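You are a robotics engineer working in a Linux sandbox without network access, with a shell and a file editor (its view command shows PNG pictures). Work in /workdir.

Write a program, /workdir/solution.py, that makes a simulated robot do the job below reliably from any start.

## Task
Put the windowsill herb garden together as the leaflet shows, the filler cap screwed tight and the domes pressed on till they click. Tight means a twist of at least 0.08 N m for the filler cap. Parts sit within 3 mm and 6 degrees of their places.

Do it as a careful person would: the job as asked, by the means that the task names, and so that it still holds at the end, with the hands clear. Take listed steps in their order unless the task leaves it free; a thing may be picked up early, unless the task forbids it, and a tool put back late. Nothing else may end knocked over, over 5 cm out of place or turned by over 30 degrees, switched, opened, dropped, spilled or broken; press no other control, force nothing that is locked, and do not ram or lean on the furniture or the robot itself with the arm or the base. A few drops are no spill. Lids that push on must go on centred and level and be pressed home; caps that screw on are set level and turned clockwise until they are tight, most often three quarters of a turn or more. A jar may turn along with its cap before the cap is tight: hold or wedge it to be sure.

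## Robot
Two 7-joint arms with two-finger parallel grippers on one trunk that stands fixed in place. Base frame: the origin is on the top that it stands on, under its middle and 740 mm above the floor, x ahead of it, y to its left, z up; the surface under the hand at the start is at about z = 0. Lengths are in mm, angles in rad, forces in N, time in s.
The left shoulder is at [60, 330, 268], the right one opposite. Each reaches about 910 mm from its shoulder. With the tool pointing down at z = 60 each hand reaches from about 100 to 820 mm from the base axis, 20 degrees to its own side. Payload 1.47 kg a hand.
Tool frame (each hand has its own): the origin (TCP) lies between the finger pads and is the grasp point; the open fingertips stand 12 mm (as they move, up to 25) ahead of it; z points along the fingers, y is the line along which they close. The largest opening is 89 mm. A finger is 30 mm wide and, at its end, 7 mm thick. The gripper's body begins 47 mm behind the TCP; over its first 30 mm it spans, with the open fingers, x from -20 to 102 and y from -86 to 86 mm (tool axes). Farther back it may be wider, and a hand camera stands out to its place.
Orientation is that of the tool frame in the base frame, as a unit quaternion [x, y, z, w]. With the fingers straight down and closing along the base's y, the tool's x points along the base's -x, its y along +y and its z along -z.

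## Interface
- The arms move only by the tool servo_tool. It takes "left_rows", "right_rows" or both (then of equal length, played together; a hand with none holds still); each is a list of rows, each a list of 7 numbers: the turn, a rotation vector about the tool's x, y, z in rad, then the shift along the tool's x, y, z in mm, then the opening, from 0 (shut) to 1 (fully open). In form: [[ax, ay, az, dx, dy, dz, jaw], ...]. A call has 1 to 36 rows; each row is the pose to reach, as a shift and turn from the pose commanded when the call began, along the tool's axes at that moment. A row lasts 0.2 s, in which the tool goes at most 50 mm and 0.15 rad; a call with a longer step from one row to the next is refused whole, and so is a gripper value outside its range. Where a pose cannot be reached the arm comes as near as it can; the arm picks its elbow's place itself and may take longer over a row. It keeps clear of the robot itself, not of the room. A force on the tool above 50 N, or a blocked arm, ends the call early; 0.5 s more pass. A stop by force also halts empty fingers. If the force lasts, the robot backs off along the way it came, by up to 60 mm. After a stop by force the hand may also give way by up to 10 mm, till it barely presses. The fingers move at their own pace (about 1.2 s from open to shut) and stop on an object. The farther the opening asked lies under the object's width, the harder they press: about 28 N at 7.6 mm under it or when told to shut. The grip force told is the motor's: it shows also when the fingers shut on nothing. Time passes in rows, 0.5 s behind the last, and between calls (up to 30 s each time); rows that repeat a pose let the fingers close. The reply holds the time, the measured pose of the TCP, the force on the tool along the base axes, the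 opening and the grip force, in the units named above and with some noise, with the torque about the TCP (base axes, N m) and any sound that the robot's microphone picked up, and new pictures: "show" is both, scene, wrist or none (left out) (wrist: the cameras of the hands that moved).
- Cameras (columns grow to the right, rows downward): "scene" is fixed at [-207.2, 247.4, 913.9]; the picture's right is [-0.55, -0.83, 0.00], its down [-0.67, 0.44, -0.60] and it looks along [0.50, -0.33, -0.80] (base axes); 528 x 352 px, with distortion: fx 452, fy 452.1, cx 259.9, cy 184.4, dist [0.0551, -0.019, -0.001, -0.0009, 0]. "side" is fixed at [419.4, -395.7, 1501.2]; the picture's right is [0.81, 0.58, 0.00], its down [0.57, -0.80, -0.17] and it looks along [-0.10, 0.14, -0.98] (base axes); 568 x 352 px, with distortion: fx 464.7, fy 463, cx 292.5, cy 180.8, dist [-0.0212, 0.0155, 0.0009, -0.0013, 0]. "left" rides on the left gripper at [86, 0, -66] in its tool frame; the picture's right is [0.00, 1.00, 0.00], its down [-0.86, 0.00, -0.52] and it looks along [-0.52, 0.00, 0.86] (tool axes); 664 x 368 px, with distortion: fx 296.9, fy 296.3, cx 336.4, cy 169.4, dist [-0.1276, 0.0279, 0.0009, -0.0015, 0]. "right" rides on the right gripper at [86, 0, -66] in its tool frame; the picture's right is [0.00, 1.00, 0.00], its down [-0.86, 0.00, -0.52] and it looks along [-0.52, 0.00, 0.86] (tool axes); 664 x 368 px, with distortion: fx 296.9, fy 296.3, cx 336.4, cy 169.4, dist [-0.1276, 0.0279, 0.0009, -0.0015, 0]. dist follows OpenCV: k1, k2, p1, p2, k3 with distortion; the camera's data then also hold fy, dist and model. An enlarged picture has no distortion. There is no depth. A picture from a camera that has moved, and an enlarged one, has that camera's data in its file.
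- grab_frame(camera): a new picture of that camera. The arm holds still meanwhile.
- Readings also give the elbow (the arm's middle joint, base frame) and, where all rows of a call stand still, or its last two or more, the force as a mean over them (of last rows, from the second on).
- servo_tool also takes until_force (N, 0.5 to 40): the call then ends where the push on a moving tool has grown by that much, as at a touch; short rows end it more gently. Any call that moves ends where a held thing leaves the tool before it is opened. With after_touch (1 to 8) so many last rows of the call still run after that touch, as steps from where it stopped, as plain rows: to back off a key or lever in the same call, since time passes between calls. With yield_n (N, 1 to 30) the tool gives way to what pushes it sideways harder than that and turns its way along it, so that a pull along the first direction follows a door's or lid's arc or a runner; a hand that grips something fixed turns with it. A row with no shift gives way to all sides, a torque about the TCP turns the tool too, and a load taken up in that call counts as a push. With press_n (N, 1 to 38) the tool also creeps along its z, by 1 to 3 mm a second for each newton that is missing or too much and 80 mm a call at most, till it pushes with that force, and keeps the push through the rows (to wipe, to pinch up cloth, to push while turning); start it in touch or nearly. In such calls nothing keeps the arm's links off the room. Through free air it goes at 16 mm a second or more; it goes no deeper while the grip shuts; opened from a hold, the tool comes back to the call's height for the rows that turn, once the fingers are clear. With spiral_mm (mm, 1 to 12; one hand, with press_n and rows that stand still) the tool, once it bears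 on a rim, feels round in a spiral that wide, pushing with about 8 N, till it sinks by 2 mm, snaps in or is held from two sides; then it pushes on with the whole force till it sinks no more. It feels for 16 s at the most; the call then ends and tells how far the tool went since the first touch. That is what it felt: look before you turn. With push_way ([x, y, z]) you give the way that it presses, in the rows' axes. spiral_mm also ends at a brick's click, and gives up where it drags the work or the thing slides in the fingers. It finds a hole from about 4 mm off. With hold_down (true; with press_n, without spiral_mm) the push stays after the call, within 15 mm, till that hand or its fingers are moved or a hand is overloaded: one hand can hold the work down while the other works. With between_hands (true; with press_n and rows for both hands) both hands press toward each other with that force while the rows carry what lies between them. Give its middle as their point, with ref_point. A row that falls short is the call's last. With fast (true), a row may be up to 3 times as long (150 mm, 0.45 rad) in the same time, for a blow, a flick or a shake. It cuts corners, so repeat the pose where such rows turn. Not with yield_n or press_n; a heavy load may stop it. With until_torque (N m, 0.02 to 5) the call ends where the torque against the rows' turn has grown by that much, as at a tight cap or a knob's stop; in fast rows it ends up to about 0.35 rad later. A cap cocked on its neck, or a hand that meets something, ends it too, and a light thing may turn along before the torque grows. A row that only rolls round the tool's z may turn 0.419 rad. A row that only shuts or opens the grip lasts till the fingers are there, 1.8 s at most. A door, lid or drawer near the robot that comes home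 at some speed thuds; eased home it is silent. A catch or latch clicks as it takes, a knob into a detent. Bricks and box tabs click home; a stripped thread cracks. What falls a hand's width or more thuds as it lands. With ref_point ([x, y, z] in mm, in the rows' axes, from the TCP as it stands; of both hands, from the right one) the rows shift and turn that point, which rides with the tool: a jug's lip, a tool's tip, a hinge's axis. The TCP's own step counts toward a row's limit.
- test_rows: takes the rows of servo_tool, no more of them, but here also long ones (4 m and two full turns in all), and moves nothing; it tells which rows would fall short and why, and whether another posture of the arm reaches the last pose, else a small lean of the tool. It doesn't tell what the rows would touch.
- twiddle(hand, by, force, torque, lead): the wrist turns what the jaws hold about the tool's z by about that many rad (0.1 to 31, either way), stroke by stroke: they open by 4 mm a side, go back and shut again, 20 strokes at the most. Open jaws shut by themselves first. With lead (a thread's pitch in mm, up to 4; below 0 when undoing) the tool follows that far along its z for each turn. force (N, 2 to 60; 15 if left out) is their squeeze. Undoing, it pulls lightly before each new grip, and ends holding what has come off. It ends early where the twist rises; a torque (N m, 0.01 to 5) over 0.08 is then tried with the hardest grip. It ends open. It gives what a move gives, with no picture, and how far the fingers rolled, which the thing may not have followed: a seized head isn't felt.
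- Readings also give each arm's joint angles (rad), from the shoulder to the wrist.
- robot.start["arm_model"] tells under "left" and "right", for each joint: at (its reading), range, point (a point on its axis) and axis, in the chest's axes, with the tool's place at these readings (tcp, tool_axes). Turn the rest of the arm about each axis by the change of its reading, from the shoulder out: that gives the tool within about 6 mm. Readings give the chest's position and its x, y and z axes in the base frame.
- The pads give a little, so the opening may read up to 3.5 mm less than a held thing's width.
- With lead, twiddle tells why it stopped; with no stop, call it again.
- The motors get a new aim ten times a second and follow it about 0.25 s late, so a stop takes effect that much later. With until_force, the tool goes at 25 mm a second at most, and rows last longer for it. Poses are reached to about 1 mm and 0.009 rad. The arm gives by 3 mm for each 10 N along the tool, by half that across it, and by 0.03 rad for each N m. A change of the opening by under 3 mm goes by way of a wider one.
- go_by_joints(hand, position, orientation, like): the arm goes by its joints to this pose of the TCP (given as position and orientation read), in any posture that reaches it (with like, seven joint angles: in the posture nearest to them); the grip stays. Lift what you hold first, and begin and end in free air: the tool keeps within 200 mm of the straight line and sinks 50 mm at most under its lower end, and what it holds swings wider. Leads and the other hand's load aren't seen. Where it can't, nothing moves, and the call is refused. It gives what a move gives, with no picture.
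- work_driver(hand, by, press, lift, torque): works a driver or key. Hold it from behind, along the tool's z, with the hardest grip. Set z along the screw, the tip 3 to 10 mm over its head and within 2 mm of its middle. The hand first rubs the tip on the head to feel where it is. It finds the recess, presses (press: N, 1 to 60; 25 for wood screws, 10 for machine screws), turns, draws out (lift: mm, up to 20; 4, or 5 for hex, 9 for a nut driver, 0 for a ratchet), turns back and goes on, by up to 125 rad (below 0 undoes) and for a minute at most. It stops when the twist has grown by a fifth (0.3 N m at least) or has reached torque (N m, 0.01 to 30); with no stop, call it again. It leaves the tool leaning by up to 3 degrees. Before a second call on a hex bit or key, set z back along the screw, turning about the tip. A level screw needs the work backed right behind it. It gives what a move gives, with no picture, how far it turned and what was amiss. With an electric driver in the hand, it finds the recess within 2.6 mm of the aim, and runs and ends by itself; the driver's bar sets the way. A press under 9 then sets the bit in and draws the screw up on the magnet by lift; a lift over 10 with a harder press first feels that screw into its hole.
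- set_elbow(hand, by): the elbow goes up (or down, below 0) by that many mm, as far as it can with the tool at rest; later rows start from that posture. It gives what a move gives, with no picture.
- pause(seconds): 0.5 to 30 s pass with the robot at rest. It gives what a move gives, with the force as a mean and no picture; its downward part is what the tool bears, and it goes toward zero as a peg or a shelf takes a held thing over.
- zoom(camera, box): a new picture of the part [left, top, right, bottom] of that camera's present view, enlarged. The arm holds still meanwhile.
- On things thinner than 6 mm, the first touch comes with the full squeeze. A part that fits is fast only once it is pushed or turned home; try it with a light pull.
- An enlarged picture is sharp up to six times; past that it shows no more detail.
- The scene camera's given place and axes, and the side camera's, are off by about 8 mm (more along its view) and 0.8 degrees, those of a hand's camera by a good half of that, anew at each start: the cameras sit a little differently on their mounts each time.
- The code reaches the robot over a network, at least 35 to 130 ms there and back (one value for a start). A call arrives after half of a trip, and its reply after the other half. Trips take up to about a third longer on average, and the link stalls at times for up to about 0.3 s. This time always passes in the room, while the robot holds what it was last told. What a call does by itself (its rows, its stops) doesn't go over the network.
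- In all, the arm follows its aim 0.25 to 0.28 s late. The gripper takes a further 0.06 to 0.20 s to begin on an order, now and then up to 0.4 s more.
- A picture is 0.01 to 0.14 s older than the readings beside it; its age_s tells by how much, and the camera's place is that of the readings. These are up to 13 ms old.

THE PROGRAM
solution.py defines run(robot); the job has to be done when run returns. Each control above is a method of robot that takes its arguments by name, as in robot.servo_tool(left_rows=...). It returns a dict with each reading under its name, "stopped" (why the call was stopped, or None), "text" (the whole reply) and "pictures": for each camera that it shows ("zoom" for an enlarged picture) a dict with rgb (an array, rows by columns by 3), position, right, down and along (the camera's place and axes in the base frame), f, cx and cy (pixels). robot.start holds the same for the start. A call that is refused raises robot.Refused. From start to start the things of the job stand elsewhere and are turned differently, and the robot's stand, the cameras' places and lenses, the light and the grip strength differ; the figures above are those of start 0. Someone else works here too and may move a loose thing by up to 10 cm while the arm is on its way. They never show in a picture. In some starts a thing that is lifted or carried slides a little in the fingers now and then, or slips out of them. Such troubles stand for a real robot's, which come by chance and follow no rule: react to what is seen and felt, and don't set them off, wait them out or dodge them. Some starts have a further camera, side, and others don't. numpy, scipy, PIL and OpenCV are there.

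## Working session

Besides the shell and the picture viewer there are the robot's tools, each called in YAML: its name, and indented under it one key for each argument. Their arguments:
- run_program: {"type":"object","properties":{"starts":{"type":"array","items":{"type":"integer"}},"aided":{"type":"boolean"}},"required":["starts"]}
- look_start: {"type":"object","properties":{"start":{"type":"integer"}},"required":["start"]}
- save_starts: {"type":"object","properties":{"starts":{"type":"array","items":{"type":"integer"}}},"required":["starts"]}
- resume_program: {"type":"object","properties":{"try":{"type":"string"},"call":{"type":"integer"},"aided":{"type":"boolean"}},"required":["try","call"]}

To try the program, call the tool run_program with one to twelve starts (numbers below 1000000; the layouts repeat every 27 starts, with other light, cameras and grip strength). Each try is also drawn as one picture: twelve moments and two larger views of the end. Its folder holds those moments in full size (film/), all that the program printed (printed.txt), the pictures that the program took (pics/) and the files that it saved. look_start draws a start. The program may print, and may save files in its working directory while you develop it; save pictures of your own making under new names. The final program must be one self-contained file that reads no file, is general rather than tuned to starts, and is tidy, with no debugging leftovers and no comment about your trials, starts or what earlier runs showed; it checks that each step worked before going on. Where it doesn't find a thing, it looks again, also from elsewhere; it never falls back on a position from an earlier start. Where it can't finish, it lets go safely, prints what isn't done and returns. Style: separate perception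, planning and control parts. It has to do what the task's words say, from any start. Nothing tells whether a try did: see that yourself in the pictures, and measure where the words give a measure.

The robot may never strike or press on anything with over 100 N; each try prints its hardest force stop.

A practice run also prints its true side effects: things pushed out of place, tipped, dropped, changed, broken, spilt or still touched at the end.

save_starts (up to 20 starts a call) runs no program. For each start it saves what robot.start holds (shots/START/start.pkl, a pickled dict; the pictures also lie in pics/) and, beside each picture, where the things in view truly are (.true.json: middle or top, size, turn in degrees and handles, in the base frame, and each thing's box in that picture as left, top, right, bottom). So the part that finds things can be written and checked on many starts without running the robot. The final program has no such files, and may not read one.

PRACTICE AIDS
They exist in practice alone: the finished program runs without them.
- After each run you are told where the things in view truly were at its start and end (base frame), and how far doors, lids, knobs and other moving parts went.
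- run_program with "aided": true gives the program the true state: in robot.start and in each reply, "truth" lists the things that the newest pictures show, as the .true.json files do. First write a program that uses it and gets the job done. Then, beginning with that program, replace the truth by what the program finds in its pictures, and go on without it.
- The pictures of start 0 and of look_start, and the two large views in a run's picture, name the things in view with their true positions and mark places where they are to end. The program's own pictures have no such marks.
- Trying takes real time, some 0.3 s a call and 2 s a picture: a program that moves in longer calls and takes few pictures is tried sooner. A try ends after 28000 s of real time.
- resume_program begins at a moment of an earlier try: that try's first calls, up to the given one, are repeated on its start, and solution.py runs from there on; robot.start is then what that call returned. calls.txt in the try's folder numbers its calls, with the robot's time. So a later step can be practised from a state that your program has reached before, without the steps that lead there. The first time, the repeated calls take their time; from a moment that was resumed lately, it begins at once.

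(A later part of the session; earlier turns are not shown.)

```bash
cd /workdir && cat src/e_arm.py src/g_control.py
```

```text
# ======================================================================================
# Planning: the arm
# ======================================================================================

SHOULDER = {"left": np.array([60.0, 330.0, 268.0]), "right": np.array([60.0, -330.0, 268.0])}
JOINT_SIGN = {"left": np.array([-1, 1, -1, 1, -1, 1, -1]), "right": np.ones(7)}
JOINT_LOW = np.array([-3.054, -2.024, -3.054, -0.052, -3.054, -1.658, -3.054])
JOINT_HIGH = np.array([3.054, 2.059, 3.054, 3.159, 3.054, 3.106, 3.054])
UPPER_ARM = np.array([52.5, 0.0, 293.0])
FOREARM = np.array([-77.5, 0.0, 342.5])
WRIST_TO_TOOL = np.array([-76.0, 0.0, 246.8])

# Balls (x, y, z, radius) that cover the links, each in its link's frame.
UPPER_ARM_BALLS = np.array([[0, 0, 0, 85], [0, 0, 80, 72], [0, 0, 160, 55], [15, 0, 230, 68],
                            [52, 0, 293, 85]], float)
FOREARM_BALLS = np.array([[-60, 0, 65, 68], [-77, 0, 140, 50], [-77, 0, 210, 55], [-77, 0, 280, 65],
                          [-77, 0, 342, 70]], float)
COLUMN_BALLS = np.array([[0, 0, z, 48] for z in range(-250, -30, 30)], float)
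CAMERA_POLE_BALLS = np.array([[0, 0, 20, 52], [0, 0, 55, 52], [0, 0, 95, 55], [-45, 0, 95, 45]]
                             + [[-0.26 * (z - 100), 0, z, 32] for z in range(130, 900, 40)]
                             + [[-200, y, 900, 120] for y in (0, 125, 250)], float)
# The robot keeps a wide berth round each shoulder's housing, wider still with the other arm.
SHOULDER_BALLS = np.array([[15, 68, 135, 55], [0, 0, 0, 80]], float)
OTHER_SHOULDER_BALLS = np.array([[15, 68, 135, 58], [0, 30, 90, 112]], float)
# So it does between its hands and its columns, however far the fingers are open. These are in the tool's frame.
BERTH_BALLS = np.array([[0, 50, -55, 64], [0, -50, -55, 64], [72, 0, -86, 58]]
                       + [[0, 0, z, 80] for z in (-130, -180, -230)], float)


def link_frames(hand, q):
    """For joint angles (..., 7): the turns of the seven links, the elbow, the wrist and the TCP."""
    q = np.asarray(q) * JOINT_SIGN[hand]
    turns = [rot_z(q[..., 0])]
    for joint in range(1, 7):
        turns.append(turns[-1] @ (rot_y if joint % 2 else rot_z)(q[..., joint]))
    turns[6] = turns[6] @ rot_z(np.pi)
    elbow = SHOULDER[hand] + turns[2] @ UPPER_ARM
    wrist = elbow + turns[3] @ FOREARM
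    return turns, elbow, wrist, wrist + turns[5] @ WRIST_TO_TOOL


def forward(hand, q):
    turns, _, _, point = link_frames(hand, q)
    return make_pose(point, turns[6])


def postures(hand, pose, count=81):
    """All postures that reach a pose, sampled over the last joint's angle."""
    q7 = np.linspace(-3.0, 3.0, count)
    link6 = pose[:3, :3] @ rot_z(-q7 - np.pi)
    span = pose[:3, 3] - link6 @ WRIST_TO_TOOL - SHOULDER[hand]
    a, b = np.linalg.norm(UPPER_ARM), np.linalg.norm(FOREARM)
    found = []
    with np.errstate(invalid="ignore"):
        q4 = (np.arccos(((span ** 2).sum(1) - a * a - b * b) / (2 * a * b))
              + np.arccos(UPPER_ARM @ FOREARM / (a * b)))
        span4 = rot_y(-q4) @ UPPER_ARM + FOREARM
        span6 = np.einsum("nji,nj->ni", link6, span)
        bend = np.arccos(span4[:, 2] / np.hypot(span6[:, 0], span6[:, 2]))
        for side in (1, -1):
            q6 = wrap(side * bend - np.arctan2(span6[:, 0], span6[:, 2]))
            span5 = np.einsum("nij,nj->ni", rot_y(q6), span6)
            q5 = wrap(np.arctan2(span4[:, 1], span4[:, 0]) - np.arctan2(span5[:, 1], span5[:, 0]))
            link3 = link6 @ rot_y(-q6) @ rot_z(-q5) @ rot_y(-q4)
            q1 = np.arctan2(link3[:, 1, 2], link3[:, 0, 2])
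            q2 = np.arccos(np.clip(link3[:, 2, 2], -1, 1))
            q3 = np.arctan2(link3[:, 2, 1], -link3[:, 2, 0])
            found.append(np.c_[q1, q2, q3, q4, q5, q6, q7])
            found.append(np.c_[wrap(q1 + np.pi), -q2, wrap(q3 + np.pi), q4, q5, q6, q7])
        q = np.vstack(found) * JOINT_SIGN[hand]
        return q[joint_room(q) > 0]


def joint_room(q):
    return np.minimum(q - JOINT_LOW, JOINT_HIGH - q).min(-1)


def track(hand, q, goal):
    """The postures on a straight way to a pose with the least joint motion; None if out of reach."""
    start = forward(hand, q)
    whole = twist_of(inverse(start) @ goal)
    steps = int(max(np.linalg.norm(whole[3:]) / 25, np.linalg.norm(whole[:3]) / 0.2)) + 1
    way = [np.array(q, float)]
    for step in range(1, steps + 1):
        aim, q = start @ twist_pose(whole * step / steps), way[-1].copy()
        for _ in range(6):
            turns, elbow, wrist, point = link_frames(hand, q)
            error = np.r_[Rotation.from_matrix(aim[:3, :3] @ turns[6].T).as_rotvec(),
                          (aim[:3, 3] - point) / 300]
            if np.abs(error).max() < 5e-4:
                break
            axes = np.array([turn[:, 2 - joint % 2] for joint, turn in enumerate(turns)])
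            pivots = np.array([SHOULDER[hand]] * 3 + [elbow, wrist, wrist, point])
            jacobian = np.c_[axes, np.cross(axes, point - pivots) / 300].T * JOINT_SIGN[hand]
            pinned = np.minimum(q - JOINT_LOW, JOINT_HIGH - q) < 0.021
            jacobian[:, pinned] *= 0.1
            move = jacobian.T @ np.linalg.solve(jacobian @ jacobian.T + 1e-5 * np.eye(6), error)
            q = np.clip(q + np.where(pinned, 0.1, 1) * move, JOINT_LOW + 0.02, JOINT_HIGH - 0.02)
        else:
            return None
        if np.abs(q - way[-1]).max() > 0.6:
            return None
        way.append(q)
    return np.array(way)


def fingertip(gap):
    """How far the fingertips stand ahead of the TCP at this opening."""
    return float(np.sqrt(55.0 ** 2 - (gap / 2 - 9.0) ** 2) - 30.0)


def hand_balls(gap):
    """Balls that cover the gripper, its camera and the wrist, in the tool frame."""
    tip, balls = fingertip(gap), []
    for side in (-1, 1):
        balls += [[x, side * (gap / 2 + 3.5), tip - 4.5, 4.5] for x in (-10, 0, 10)]
        balls += [[x, side * (gap / 2 + 6), tip - back, 7] for x in (-9, 9) for back in (17, 30)]
        balls += [[0, side * (gap / 2 + 14), tip - 47, 17], [0, side * (gap / 2 + 23), tip - 70, 20],
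                  [0, side * 30, -105, 39], [0, side * 20, -135, 40]]
    balls += [[86, 0, -70, 24], [62, 0, -100, 13], [0, 0, -175, 43], [0, 0, -220, 48], [0, 0, -260, 52]]
    return np.array(balls, float)


def placed_balls(balls, poses):
    """Balls (n, 4) carried by poses (m, 4, 4): an array (m, n, 4)."""
    centres = np.einsum("mij,nj->mni", poses[:, :3, :3], balls[:, :3]) + poses[:, None, :3, 3]
    return np.concatenate([centres, np.broadcast_to(balls[:, 3:], centres.shape[:2] + (1,))], -1)


def arm_balls(hand, q, on_tool):
    """The balls of the upper arm, the forearm and the tool for postures (m, 7)."""
    turns, elbow, _, point = link_frames(hand, q)
    return (placed_balls(UPPER_ARM_BALLS, make_pose(SHOULDER[hand], turns[2])),
            placed_balls(FOREARM_BALLS, make_pose(elbow, turns[3])), placed_balls(on_tool, make_pose(point, turns[6])))


def shoulder_balls(hand, q, balls):
    mirror = [1, -1 if hand == "left" else 1, 1, 1]
    return placed_balls(balls * mirror, make_pose(SHOULDER[hand], rot_z(q[:, 0] * JOINT_SIGN[hand][0])))


def column_balls(hand):
    return COLUMN_BALLS + np.r_[SHOULDER[hand], 0]


def ball_gap(a, b):
    """The least gap between two sets of balls, (m, n, 4) and (m or 1, k, 4), for each m."""
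    between = np.linalg.norm(a[:, :, None, :3] - b[:, None, :, :3], axis=-1)
    return (between - a[:, :, None, 3] - b[:, None, :, 3]).min((1, 2))


# ======================================================================================
# Control: one hand
# ======================================================================================

MOST_ROWS = 36
CAP_PITCH, CAP_TORQUE = 3.0, 0.15


class Hand:
    """Moves one arm and keeps its latest readings."""

    def __init__(self, robot, name, room, camera):
        self.robot, self.name, self.room, self.camera = robot, name, room, camera
        self.opening = OPEN_HAND
        self.load = None    # the part in the fingers
        self.in_tool = None     # its pose in the tool's frame
        self.perch = None   # while the hand is down among the things: the height that it came from
        self.sounds = []
        self.read(robot.start)

    def read(self, reply):
        name = self.name
        self.pose = make_pose(reply[name + "_position"], Rotation.from_quat(reply[name + "_orientation"]).as_matrix())
        self.gap, self.stopped = reply[name + "_finger_gap"], reply.get("stopped")
        self.room.joints[name] = np.array(reply[name + "_joint angles"])
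        if reply.get("heard"):
            self.sounds.append(str(reply["heard"]))
        if self.load:
            self.load.pose = self.pose @ self.in_tool
            self.check_hold()
        return reply

    def check_hold(self):
        thing = self.load
        if abs(self.gap - thing.kind.grip.width) > 6 or "left the tool" in (self.stopped or ""):
            self.load, thing.lost = None, True
            thing.pose = raised(thing.pose, -thing.levels[0])
            raise Setback(f"the {thing.kind.name} isn't in the fingers")

    def call(self, control, **arguments):
        try:
            return self.read(getattr(self.robot, control)(**arguments))
        except self.robot.Refused as refusal:
            raise Setback(f"the {self.name} arm refuses: {refusal}") from refusal

    @property
    def joints(self):
        return self.room.joints[self.name]

    def balls(self):
        if self.load is None:
            return hand_balls(self.opening)
        return np.vstack([hand_balls(self.load.kind.grip.width), carried_balls(self.load.kind, self.in_tool)])

    def look(self):
        data = self.robot.grab_frame(camera=self.name)["pictures"][self.name]
        return Picture(self.camera, data, self.pose[:3, 3], self.gap)

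    # Straight moves

    def play(self, twists, **options):
        rows = [[*map(float, twist), self.opening / OPEN_HAND] for twist in twists]
        self.call("servo_tool", **{self.name + "_rows": rows}, show="none", **options)

    def move(self, goal, step=40.0, **options):
        """Goes straight to a pose. The rows count from the measured pose, so a repeat corrects the rest."""
        twist = twist_of(inverse(self.pose) @ goal)
        count = int(max(np.linalg.norm(twist[3:]) / step, np.linalg.norm(twist[:3]) / 0.14)) + 1
        count = min(count, MOST_ROWS - 1)
        self.play([twist * min(row / count, 1) for row in range(1, count + 2)], **options)

    def within_reach(self, poses):
        """How many of these poses, one after the other, the robot would go to in straight moves."""
        rows = [[*map(float, twist_of(inverse(self.pose) @ pose)), self.opening / OPEN_HAND] for pose in poses]
        reply = self.robot.test_rows(**{self.name + "_rows": rows}) if rows else {}
        first_short = re.search(r"\d+", reply.get(self.name + " hand would fall short", ""))
        return int(first_short.group()) - 1 if first_short else len(rows)

    def error(self, goal):
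        """How far the hand is from a pose, in mm at 100 mm from the TCP."""
        twist = twist_of(inverse(self.pose) @ goal)
        return max(np.linalg.norm(twist[3:]), 100 * np.linalg.norm(twist[:3]))

    def settle(self, goal, within=1.0, **options):
        for _ in range(4):
            if self.error(goal) > within:
                self.move(goal, **options)
                if self.stopped:
                    break

    def press(self, force, rows, **options):
        self.play([np.zeros(6)] * rows, press_n=force, push_way=(-self.pose[2, :3]).tolist(), **options)

    def come_down(self, goal):
        self.perch = self.perch or self.pose[2, 3]
        self.move(goal)

    def rise(self):
        """Goes straight up to where it came down from, slowly at first."""
        if self.perch:
            top = raised(self.pose, max(self.perch - self.pose[2, 3], 0))
            self.move(raised(self.pose, min(top[2, 3] - self.pose[2, 3], 35)), step=12)
            self.move(top)
            self.perch = None

    # The grip

    def set_opening(self, opening):
        if abs(opening - self.opening) > 0.5:
            self.opening = opening
            self.play([np.zeros(6)])

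    def grasp(self, thing):
        self.set_opening(SHUT_HAND)
        self.load, self.in_tool = thing, inverse(self.pose) @ thing.pose
        self.in_tool[1, 3] -= apply(self.in_tool, thing.kind.grip.point)[1]    # the fingers centre it
        self.check_hold()

    def let_go(self):
        grip = self.load.kind.grip
        opening = grip.opening if self.load.kind is DECK else grip.width + RELEASE
        self.load = None
        self.set_opening(opening)

    def twiddle(self, by):
        """Turns the cap between the fingers along its thread; gives how far they rolled."""
        reply = self.call("twiddle", hand=self.name, by=float(by), force=20, torque=CAP_TORQUE,
                          lead=float(np.copysign(CAP_PITCH, by)))
        self.opening = self.gap
        return np.copysign(reply["fingers rolled"], by)

    # Ways by the joints

    def _by_joints(self, posture):
        pose = forward(self.name, posture)
        try:
            self.read(self.robot.go_by_joints(
                hand=self.name, position=pose[:3, 3].tolist(), like=posture.tolist(),
                orientation=Rotation.from_matrix(pose[:3, :3]).as_quat().tolist()))
        except self.robot.Refused:
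            return False
        if self.stopped:
            raise Setback(f"the {self.name} arm was stopped on its way")
        return True

    def _leg(self, posture):
        """Goes by the joints as far as the robot will, and a short rest of the way in a straight line."""
        line = joint_line(self.joints, posture, 0.15)
        reached = len(line) - 1
        while reached > 0 and not self._by_joints(line[reached]):
            reached -= 1
        if reached == len(line) - 1:
            return True
        goal = forward(self.name, posture)
        way = track(self.name, self.joints, goal)
        if (way is not None and np.abs(way[-1] - posture).max() < 0.4
                and self.room.gap(self.name, way, self.balls(), [self.load]).min() > 5):
            self.move(goal)
            if self.error(goal) < 8:
                return True
        self.room.refused[self.name].append(line[reached + 1])
        return False

    def travel(self, goal):
        """Goes to a posture by a free way. Where the robot doesn't take a way, it goes back and tries another."""
        for seed in range(3):
            way, trail = route(self.room, self.name, goal, self.balls(), self.load, seed), []
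            for posture in short_legs(self.name, self.joints, way or []):
                trail.append(self.joints)
                if not self._leg(posture):
                    all(self._leg(back) for back in reversed(trail))
                    break
            else:
                if way:
                    return True
        self.room.refused[self.name].append(goal)
        return False

    def take_up(self, stance):
        """Goes to where a stance's way down begins, and makes sure that the robot would go down from there."""
        if not self.travel(stance.hover):
            return False
        if self.within_reach([stance.pose]):
            return True
        self.room.refused[self.name].append(stance.hover)
        return False
```

```bash
cd /workdir && cat src/f_planner.py
```

```text
# ======================================================================================
# Planning: the room, the ways through it and the choice of hand and grip
# ======================================================================================

TRAVEL_GAP = 22.0
LOOSE_HEIGHT = 60.0     # ways keep above this even where nothing was seen, since loose parts may be moved
HOVERS = (110.0, 75.0, 45.0)
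RELEASE = 11.0
LEANS = ((0.0,), (-0.2, 0.2, -0.4, 0.4), (0.6, 0.8))
MOST_PITCH = 1.6    # by how much a hand can tip a part between taking it and putting it down
SHUT_HAND, OPEN_HAND = 0.0, 89.0


def carried_balls(kind, in_tool):
    """Balls that stand for a part which has this pose in the tool's frame."""
    balls = []
    for solid in kind.solids:
        radius = solid.half_x if solid.round else min(solid.half_x, solid.half_y, 9.0)
        radius = min(radius, max((solid.high - solid.low) / 2, 0.6 * radius))
        spans = ((solid.x, solid.half_x), (solid.y, solid.half_y),
                 ((solid.low + solid.high) / 2, (solid.high - solid.low) / 2))
        axes = [middle + np.linspace(-1, 1, int(half / 14) + 2) * (half - radius) if half > radius + 2
                else [middle] for middle, half in spans]
        centres = apply(in_tool, np.stack(np.meshgrid(*axes), -1).reshape(-1, 3))
        balls.append(np.c_[centres, np.full(len(centres), radius)])
    return np.vstack(balls)


class Room:
    """What the arms have to keep clear of: the kit, all else on the table, the wall and themselves."""

    def __init__(self):
        self.things = []
        self.joints = {}
        self.refused = {hand: [] for hand in HANDS}
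        self.set_heights(np.full(MAP_SHAPE, 200.0))

    def furnish(self, things, heights):
        self.things = sorted(things, key=lambda thing: thing.kind is not TANK)
        self.things[0].step = STEPS[0]
        self.set_heights(heights)

    @property
    def wall(self):
        """The arms reach no farther ahead than the kit demands."""
        return max([510.0] + [thing.pose[0, 3] for thing in self.things]) + 90

    def set_heights(self, heights):
        """Takes a map of how high anything that isn't part of the kit may stand."""
        self.heights = heights
        floors = np.r_[0, MAP_LEVELS[:-1]]
        self._beside = np.stack([ndimage.distance_transform_edt(heights <= floor) * CELL
                                 if (heights > floor).any() else np.full(MAP_SHAPE, 1e3) for floor in floors], -1)

    def at_rest(self):
        """The same room with both arms out of the way."""
        room = copy.copy(self)
        room.joints = {hand: rest_posture(hand) for hand in HANDS}
        return room

    def garden(self):
        return [thing for thing in self.things if thing.step]

    def loose(self):
        return [thing for thing in self.things if not thing.step and thing.kind is not HOLDER]

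    def part_of(self, step):
        return next(thing for thing in self.things if thing.step is step)

    def seat_of(self, step):
        return self.part_of(step.base).pose @ step.seat

    def bearers(self, thing, pose):
        """What a part rests on or in at this pose. Fingers that hold it there come close to these by design."""
        balls, off_table = carried_balls(thing.kind, pose), Thing(thing.kind, pose).levels[0] > 8
        return [other for other in self.garden()
                if off_table and (other.distance(balls[:, :3]) - balls[:, 3]).min() < 4]

    def gap_to_strangers(self, balls):
        cell = np.rint((balls[..., :2] - MAP_CORNER) / CELL).astype(int)
        beside = self._beside[np.clip(cell[..., 0], 0, MAP_SHAPE[0] - 1), np.clip(cell[..., 1], 0, MAP_SHAPE[1] - 1)]
        gap = np.hypot(beside, np.maximum(balls[..., 2:3] - MAP_LEVELS, 0)).min(-1)
        return (np.minimum(gap, self.wall - balls[..., 0]) - balls[..., 3]).min(-1)

    def gap_to_things(self, balls, but=()):
        gap = np.full(len(balls), 1e3)
        low = (balls[..., 2] - balls[..., 3]).min()
        for thing in self.things:
            if thing not in but and thing.pose[2, 3] + thing.kind.height > low - 50:
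                gap = np.minimum(gap, (thing.distance(balls[..., :3]) - balls[..., 3]).min(-1))
        return gap

    def robot_balls(self, hand):
        """The parts of the robot that stand still while this hand moves, without its own column."""
        other = other_hand(hand)
        q = self.joints[other][None]
        arm = (*arm_balls(other, q, hand_balls(OPEN_HAND)), shoulder_balls(other, q, OTHER_SHOULDER_BALLS))
        return np.vstack([CAMERA_POLE_BALLS, column_balls(other)] + [balls[0] for balls in arm])[None]

    def tool_gap(self, hand, poses, on_tool, but=()):
        """The gap around the tool at poses (m, 4, 4), whatever the arm's posture. Fingers may be near the table."""
        tool, columns = placed_balls(on_tool, poses), np.vstack([column_balls(name) for name in HANDS])[None]
        behind, berth, other = tool[:, on_tool[:, 2] < -40], placed_balls(BERTH_BALLS, poses), other_hand(hand)
        return np.minimum.reduce([
            self.gap_to_things(tool, but), self.gap_to_strangers(tool), (behind[..., 2] - behind[..., 3]).min(-1) - 4,
            ball_gap(tool, self.robot_balls(hand)), ball_gap(tool, columns), ball_gap(berth, columns),
            ball_gap(berth, shoulder_balls(other, self.joints[other][None], SHOULDER_BALLS)) + 22])

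    def link_gap(self, hand, q, on_tool):
        """The gap around the upper arm and the forearm for postures (m, 7)."""
        upper, fore, tool = arm_balls(hand, q, on_tool)
        links = np.concatenate([upper[:, 2:], fore], 1)
        outer = tool[:, on_tool[:, 2] > -150]
        return np.minimum.reduce([
            self.gap_to_things(links), self.gap_to_strangers(links), ball_gap(links, self.robot_balls(hand)),
            (links[..., 2] - links[..., 3]).min(-1), ball_gap(fore[:, 1:], column_balls(hand)[None]) + 15,
            ball_gap(tool, upper) + 25, ball_gap(outer, fore[:, :4]) + 25,
            ball_gap(tool, shoulder_balls(hand, q, SHOULDER_BALLS))])

    def near_refused(self, hand, q, within):
        """Which of the postures (m, 7) lie near one that the robot wouldn't go to."""
        return (np.abs(q[:, None] - np.reshape(self.refused[hand], (-1, 7))).max(-1) < within).any(-1)

    def gap(self, hand, q, on_tool, but=(), floor=0.0):
        poses = forward(hand, q)
        tool = placed_balls(on_tool, poses)
        return np.minimum.reduce([self.tool_gap(hand, poses, on_tool, but), self.link_gap(hand, q, on_tool),
                                  (tool[..., 2] - tool[..., 3]).min(-1) - floor])


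def joint_line(a, b, step=0.035):
    return np.linspace(a, b, int(np.abs(b - a).max() / step) + 2)


def lean_of(hand, q):
    return np.arccos(np.clip(-link_frames(hand, q)[0][6][..., 2, 2], -1, 1))


def route(room, hand, goal, on_tool, load=None, seed=0):
    """Postures that lead to the goal by straight joint moves, the goal last; None if none are found."""
    start, but = room.joints[hand], [load]
    ends = np.array([start, goal])
    end_gaps = room.gap(hand, ends, on_tool, but, LOOSE_HEIGHT)
    most_lean = lean_of(hand, ends).max() + 0.5 + 0.2 * seed if load else np.pi

    def free_part(a, b):
        line = joint_line(a, b)
        from_ends = np.abs(line[:, None] - ends).max(-1)
        needed = np.minimum(TRAVEL_GAP, (end_gaps - 3 + 20 * from_ends / (1 + seed)).min(-1))
        refused = room.near_refused(hand, line, 0.25) & (from_ends.min(-1) > 0.3)
        blocked = np.flatnonzero((room.gap(hand, line, on_tool, but, LOOSE_HEIGHT) < needed) | refused
                                 | (lean_of(hand, line) > most_lean))
        return line if len(blocked) == 0 else line[:blocked[0]]

    def is_free(a, b):
        return len(free_part(a, b)) == len(joint_line(a, b))

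    def lifted(q, height):
        way = track(hand, q, raised(forward(hand, q), height))
        return q if way is None else way[-1]

    if is_free(start, goal):
        return [goal]
    for height in (60, 130, 200):
        middle = [lifted((start + goal) / 2, height)]
        for way in (middle, [lifted(start, height), lifted(goal, height)]):
            if all(is_free(a, b) for a, b in zip([start] + way, way + [goal])):
                return way + [goal]
    way = _grow_trees(start, goal, free_part, np.random.default_rng(seed))
    if way is None:
        return None
    short = [0]
    while short[-1] < len(way) - 1:
        short.append(next(i for i in range(len(way) - 1, short[-1], -1)
                          if i == short[-1] + 1 or is_free(way[short[-1]], way[i])))
    return [way[i] for i in short[1:]]


def short_legs(hand, start, way):
    """Splits a way into legs on which the tool stays near its straight line, as the robot demands."""
    legs = []
    for a, b in zip([start] + way, way):
        points = link_frames(hand, np.linspace(a, b, 15))[3]
        stray = np.linalg.norm(points - np.linspace(points[0], points[-1], 15), axis=1).max()
        if stray > 120 or points[:, 2].min() < min(points[0, 2], points[-1, 2]) - 30:
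            legs += short_legs(hand, a, [(a + b) / 2, b])
        else:
            legs.append(b)
    return legs


def _grow_trees(start, goal, free_part, random):
    """Grows trees of free joint moves from both ends until they meet."""
    trees = [[[start]], [[goal]]]

    def extend(tree, aim):
        branch = min(tree, key=lambda way: np.linalg.norm(way[-1] - aim))
        line = free_part(branch[-1], aim)
        reached = len(line) > 0 and np.allclose(line[-1], aim)
        if reached or len(line) > 6:
            tree.append(branch + [aim if reached else line[-4]])
        return reached

    for attempt in range(400):
        aim = start + (goal - start) * random.random() + random.normal(0, 0.3 + attempt / 300, 7)
        one, other = trees[attempt % 2], trees[1 - attempt % 2]
        extend(one, np.clip(aim, JOINT_LOW + 0.1, JOINT_HIGH - 0.1))
        if extend(other, one[-1][-1]):
            return trees[0][-1] + trees[1][-1][-2::-1]
    return None


@dataclass(eq=False)
class Stance:
    """A way for a hand to come straight down to a pose."""
    hand: str
    pose: np.ndarray
    joints: np.ndarray
    cost: float
    on_tool: np.ndarray
    but: list
    hover: np.ndarray = None    # the posture in which the way down begins
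    heights: list = field(default_factory=lambda: list(HOVERS))     # those not yet tried for it


def stances(room, hand, poses, on_tool, but=(), least_gap=1.0):
    """The better postures for each of these tool poses that leave room, the best first."""
    found = []
    for pose, gap in zip(poses, room.tool_gap(hand, np.array(poses), on_tool, but)):
        q = postures(hand, pose) if gap >= least_gap else np.empty((0, 7))
        q = q[joint_room(q) > 0.08]
        if len(q) == 0:
            continue
        link_gap = room.link_gap(hand, q, on_tool)
        elbow = link_frames(hand, q)[1]
        cost = (12 / (gap + 2) + 20 / np.maximum(link_gap, 1) + 0.15 / joint_room(q) - elbow[:, 2] / 300
                + 0.3 * np.abs(q[:, [2, 4]]).sum(1) + 0.05 / np.maximum(np.abs(np.sin(q[:, 5])), 0.02)
                + 0.2 / np.maximum(q[:, 3] - 0.4, 0.02))
        for wrist in (q[:, 5] > 0, q[:, 5] < 0):
            left = np.flatnonzero(wrist & (link_gap >= 8))
            for _ in range(3):
                if len(left):
                    best = left[np.argmin(cost[left])]
                    found.append(Stance(hand, pose, q[best], float(cost[best]), on_tool, but))
                    left = left[np.abs(q[left] - q[best]).max(1) >= 1.2]
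    return sorted(found, key=lambda stance: stance.cost)


def hovers_for(kind):
    """Only the flat deck is clear of its seat at the lowest height."""
    return HOVERS if kind is DECK else HOVERS[:-1]


def can_come_down(room, stance, least):
    """Finds the stance's hover posture; False if there is none, this high at least, with a clear way down."""
    hand = stance.hand
    while stance.hover is None and stance.heights and stance.heights[0] >= least:
        way = track(hand, stance.joints, raised(stance.pose, stance.heights.pop(0)))
        if (way is not None and joint_room(way).min() > 0.04
                and room.tool_gap(hand, forward(hand, way), stance.on_tool, stance.but).min() > 0.5
                and room.link_gap(hand, way, stance.on_tool).min() > 6
                and not room.near_refused(hand, way[-1:], 0.4)[0]):
            stance.hover = way[-1]
    return stance.hover is not None


def like_poses(kind, pose):
    """The poses, turned about the upright, that serve a part as well as this one."""
    count = kind.turns or 24
    return [Thing(kind, pose).spun(2 * np.pi * i / count) for i in range(count)]


def nearest_like(kind, goal, in_tool, tool):
    """The tool pose nearest to `tool` that gives a held part this pose, or one that is alike."""
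    between = tool @ in_tool @ inverse(goal)
    yaw = np.arctan2(between[1, 0] - between[0, 1], between[0, 0] + between[1, 1])
    if kind.turns:
        yaw = np.round(yaw * kind.turns / (2 * np.pi)) * 2 * np.pi / kind.turns
    return Thing(kind, goal).spun(yaw) @ inverse(in_tool)


def lowest_fingertip(pose, gap):
    return apply(pose, [[x, 0, fingertip(gap)] for x in (-15, 15)])[:, 2].min()


def grip_poses(kind, leans):
    """Tool poses in the part's frame. A leaning finger ends with its lower corner as low as an upright one."""
    tip = fingertip(kind.grip.width)
    return [make_pose(kind.grip.point) @ flat_pose(0, 0, 0, heading) @ tool_pose(
        (-(tip - 6) * np.sin(lean), 0, tip * (np.cos(lean) - 1) + 13 * abs(np.sin(lean))), 0, lean)
        for heading in kind.grip.headings for lean in leans]


def tipping_grips(thing, goal):
    """Tool poses in a fallen part's frame that lean one way where it lies and the other way at its goal."""
    kind, tip = thing.kind, fingertip(thing.kind.grip.width)
    start, end, grips = tilt_of(thing.pose), tilt_of(goal), []
    for slight in (-0.4, 0.0, 0.25, 0.45, 0.6):     # how far the camera's side is tipped down at one of the two ends
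        for heading, lean in ((0, start - slight), (np.pi, -end - slight)):
            grip = tool_pose((0, 0, kind.grip.point[2] - tip + 4), heading, lean) @ make_pose((0, 0, 9 - tip))
            for pose in (thing.pose, goal):
                short = Thing(kind, pose).levels[0] + 2.5 - lowest_fingertip(pose @ grip, kind.grip.width)
                grip = inverse(pose) @ raised(pose @ grip, max(short, 0))
            grips.append(grip)
    return grips


@dataclass(eq=False)
class Carry:
    """One hand takes a part and brings it to a goal: its seat, or a free spot on the table."""
    thing: Thing
    pick: Stance
    put: Stance
    goal: np.ndarray
    cost: float


def change_cost(a, b):
    """For going from postures a to b with a load. The wrist mustn't flip, which would swing the load about."""
    return np.where(a[..., 5] * b[..., 5] > 0, 0.4 * np.abs(a - b).max(-1), np.inf)


def put_stances(room, hand, thing, grip, goal, but=()):
    return stances(room, hand, [pose @ grip for pose in like_poses(thing.kind, goal)],
                   hand_balls(thing.kind.grip.width + RELEASE), [thing, *room.bearers(thing, goal), *but])


def plan_carry(room, thing, goal, leans=(0.0,), but=()):
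    """The best way to bring a part to a goal; None if there is none."""
    kind, at_rest, options = thing.kind, room.at_rest(), []
    poses = [thing.pose] if thing.on_its_side else like_poses(kind, thing.pose)
    for hand in HANDS:
        for grip in tipping_grips(thing, goal) if thing.fallen else grip_poses(kind, leans):
            picks = stances(at_rest, hand, [pose @ grip for pose in poses], hand_balls(kind.grip.opening),
                            [thing, *room.bearers(thing, thing.pose), *but])
            puts = picks and put_stances(at_rest, hand, thing, grip, goal, but)
            for pick in picks if puts else ():
                costs = (change_cost(pick.joints, np.array([put.joints for put in puts])) + pick.cost
                         + 0.15 * np.abs(pick.joints - room.joints[hand]).max())
                options += [Carry(thing, pick, put, goal, cost + put.cost)
                            for put, cost in zip(puts, costs) if np.isfinite(cost)]
    options.sort(key=lambda carry: carry.cost)
    return next((carry for least in hovers_for(kind) for carry in options
                 if can_come_down(at_rest, carry.pick, least) and can_come_down(at_rest, carry.put, least)), None)


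def plan_put(room, hand, thing, in_tool, goal):
    """The best stance for a hand that already holds the part; None if there is none."""
    at_rest = room.at_rest()
    options = put_stances(at_rest, hand, thing, inverse(in_tool), goal)
    for stance in options:
        stance.cost += change_cost(room.joints[hand], stance.joints)
    options = sorted((stance for stance in options if np.isfinite(stance.cost)), key=lambda stance: stance.cost)
    return next((stance for least in hovers_for(thing.kind) for stance in options
                 if can_come_down(at_rest, stance, least)), None)


def free_spots(room, thing):
    """Upright poses on the table with room all round for this part, those between the arms first."""
    yaw = yaw_of(thing.pose)
    spots = np.array([flat_pose(x, y, 0, yaw) for x in range(200, 480, 35) for y in range(-525, 526, 35)])
    balls = placed_balls(carried_balls(thing.kind, np.eye(4)), spots)
    if thing.fallen:    # it may be laid down any way round
        balls = placed_balls(np.array([[0, 0, 10, thing.kind.height / 2 + 15]]), spots)
    gap = np.minimum(room.gap_to_things(balls), room.gap_to_strangers(balls))
    cost = np.linalg.norm(spots[:, :2, 3] - [320, thing.pose[1, 3] / 3], axis=1) - 5 * np.minimum(gap, 70)
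    return [spots[i] for i in np.argsort(cost) if gap[i] > 25]


def first_carry(room, thing, goals, all_leans=LEANS[:1]):
    """A carry to the first of these goals for which there is one; else None."""
    carries = (plan_carry(room, thing, goal, leans) for goal in goals for leans in all_leans)
    return next(filter(None, carries), None)


def plan_relay(room, thing, goal):
    """Brings a part that no upright hand can both take and seat to a spot from which one can."""
    spots = (spot for spot in free_spots(room, thing)[:24:2]
             if plan_carry(room, Thing(thing.kind, spot), goal, but=[thing]))
    return first_carry(room, thing, spots, LEANS)


def plan_righting(room, thing):
    """Tips a fallen part as far toward upright as one carry can. Where that can't be done, moves it as it lies."""
    kind, tilt, spots = thing.kind, tilt_of(thing.pose), free_spots(room, thing)
    spots = spots[:6:2] + sorted(spots[:60], key=lambda spot: distance(spot, thing.pose))[:9:3]
    if kind in IN_HOLDER:
        holes = [hole for holder in room.things if holder.kind is HOLDER for hole in holder_holes(holder)]
        goals = [hole for hole in holes if all(distance(hole, other.pose) > 15 for other in room.loose())]
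    else:
        goals = [spot @ kind.resting(max(tilt - MOST_PITCH, 0)) for spot in spots]
    return first_carry(room, thing, goals + [spot @ kind.resting(tilt) for spot in spots])


def plan_clearing(room, parts):
    """Takes a loose neighbour away that may be what keeps the fingers from these parts."""
    def gap(other):
        return min(other.distance(apply(part.pose, part.kind.rims)).min() for part in parts)

    neighbours = [other for other in room.loose() if other not in parts and other.kind not in IN_HOLDER
                  and not other.lost and not other.fallen and gap(other) < 70]
    carries = (first_carry(room, other, free_spots(room, other)[:6:2]) for other in sorted(neighbours, key=gap))
    return next(filter(None, carries), None)


def carries_for(room, kind, seat):
    """The plans for getting a part of this kind to a seat or nearer to it, the more direct first; some are None."""
    parts = [thing for thing in room.loose() if thing.kind is kind and not thing.lost]
    parts = [part for part in parts if np.linalg.norm(part.middle - Thing(kind, seat).middle) < 45] or parts
    upright = [part for part in parts if not part.fallen]
    for leans in LEANS[:1 if kind is CAP else 2]:
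        carries = filter(None, (plan_carry(room, part, seat, leans) for part in upright))
        yield min(carries, key=lambda carry: carry.cost, default=None)
        if leans is LEANS[0] and kind is not GAUGE:
            yield from (plan_relay(room, part, seat) for part in upright)
    for part in parts:
        if part.fallen:
            yield plan_righting(room, part)
    yield plan_clearing(room, parts) if parts else None


def plan_step(room, step):
    """The next carry for a step of the leaflet, and whether it ends in the seat."""
    seat = room.seat_of(step)
    carry = next(filter(None, carries_for(room, step.kind, seat)), None)
    if carry is None:
        raise Setback(f"no {step.kind.name} can be brought to its seat")
    return carry, carry.goal is seat


def free_rolls(room, hand, on_tool, but, way):
    """The rolls, in small steps one way from where the tool stands, that leave room round it."""
    rolls = way * np.arange(0.1, 1.6, 0.1)
    line = room.joints[hand] + np.outer(rolls, JOINT_SIGN[hand] * np.eye(7)[6])
    free = (room.gap(hand, line, on_tool, but) > 1) & (np.abs(line[:, 6]) < JOINT_HIGH[6] - 0.1)
    return rolls[:np.argmin(np.r_[free, False])]


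def rest_posture(hand):
    """Turned to its own outer side, out of the other arm's way."""
    side = 1 if hand == "left" else -1
    q = postures(hand, tool_pose(SHOULDER[hand] + [40, side * 420, 110], side * 1.48))
    return q[np.argmin(np.abs(q[:, [2, 4, 6]]).sum(1))]


def view_pose(camera_at, heading):
    """The tool pose that puts the camera at this place, looking straight down."""
    turn = tool_pose((0, 0, 0), heading, CAMERA_TILT)[:3, :3]
    return make_pose(np.asarray(camera_at) - turn @ CAMERA_IN_TOOL[:3, 3], turn)


def survey_poses(hand, again=False):
    """Views from above that fan out over this arm's side of the table; others for a second round."""
    side = 1 if hand == "left" else -1
    fan = (((-85, 250), (-50, 330), (-15, 440), (20, 300), (62, 350)) if again else
           ((-68, 315), (-35, 430), (0, 350), (35, 420), (62, 540), (92, 315)))
    return [view_pose(np.r_[SHOULDER[hand][:2], 0] + rot_z(side * np.radians(angle)) @ [reach, 0, 470],
                      side * np.radians(angle)) for angle, reach in fan]


def poses_above(point, height):
    """Views straight down on a point, the camera turned any way."""
    return [view_pose([point[0], point[1], height], heading) for heading in np.arange(0, 6.2, np.pi / 8)]
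```

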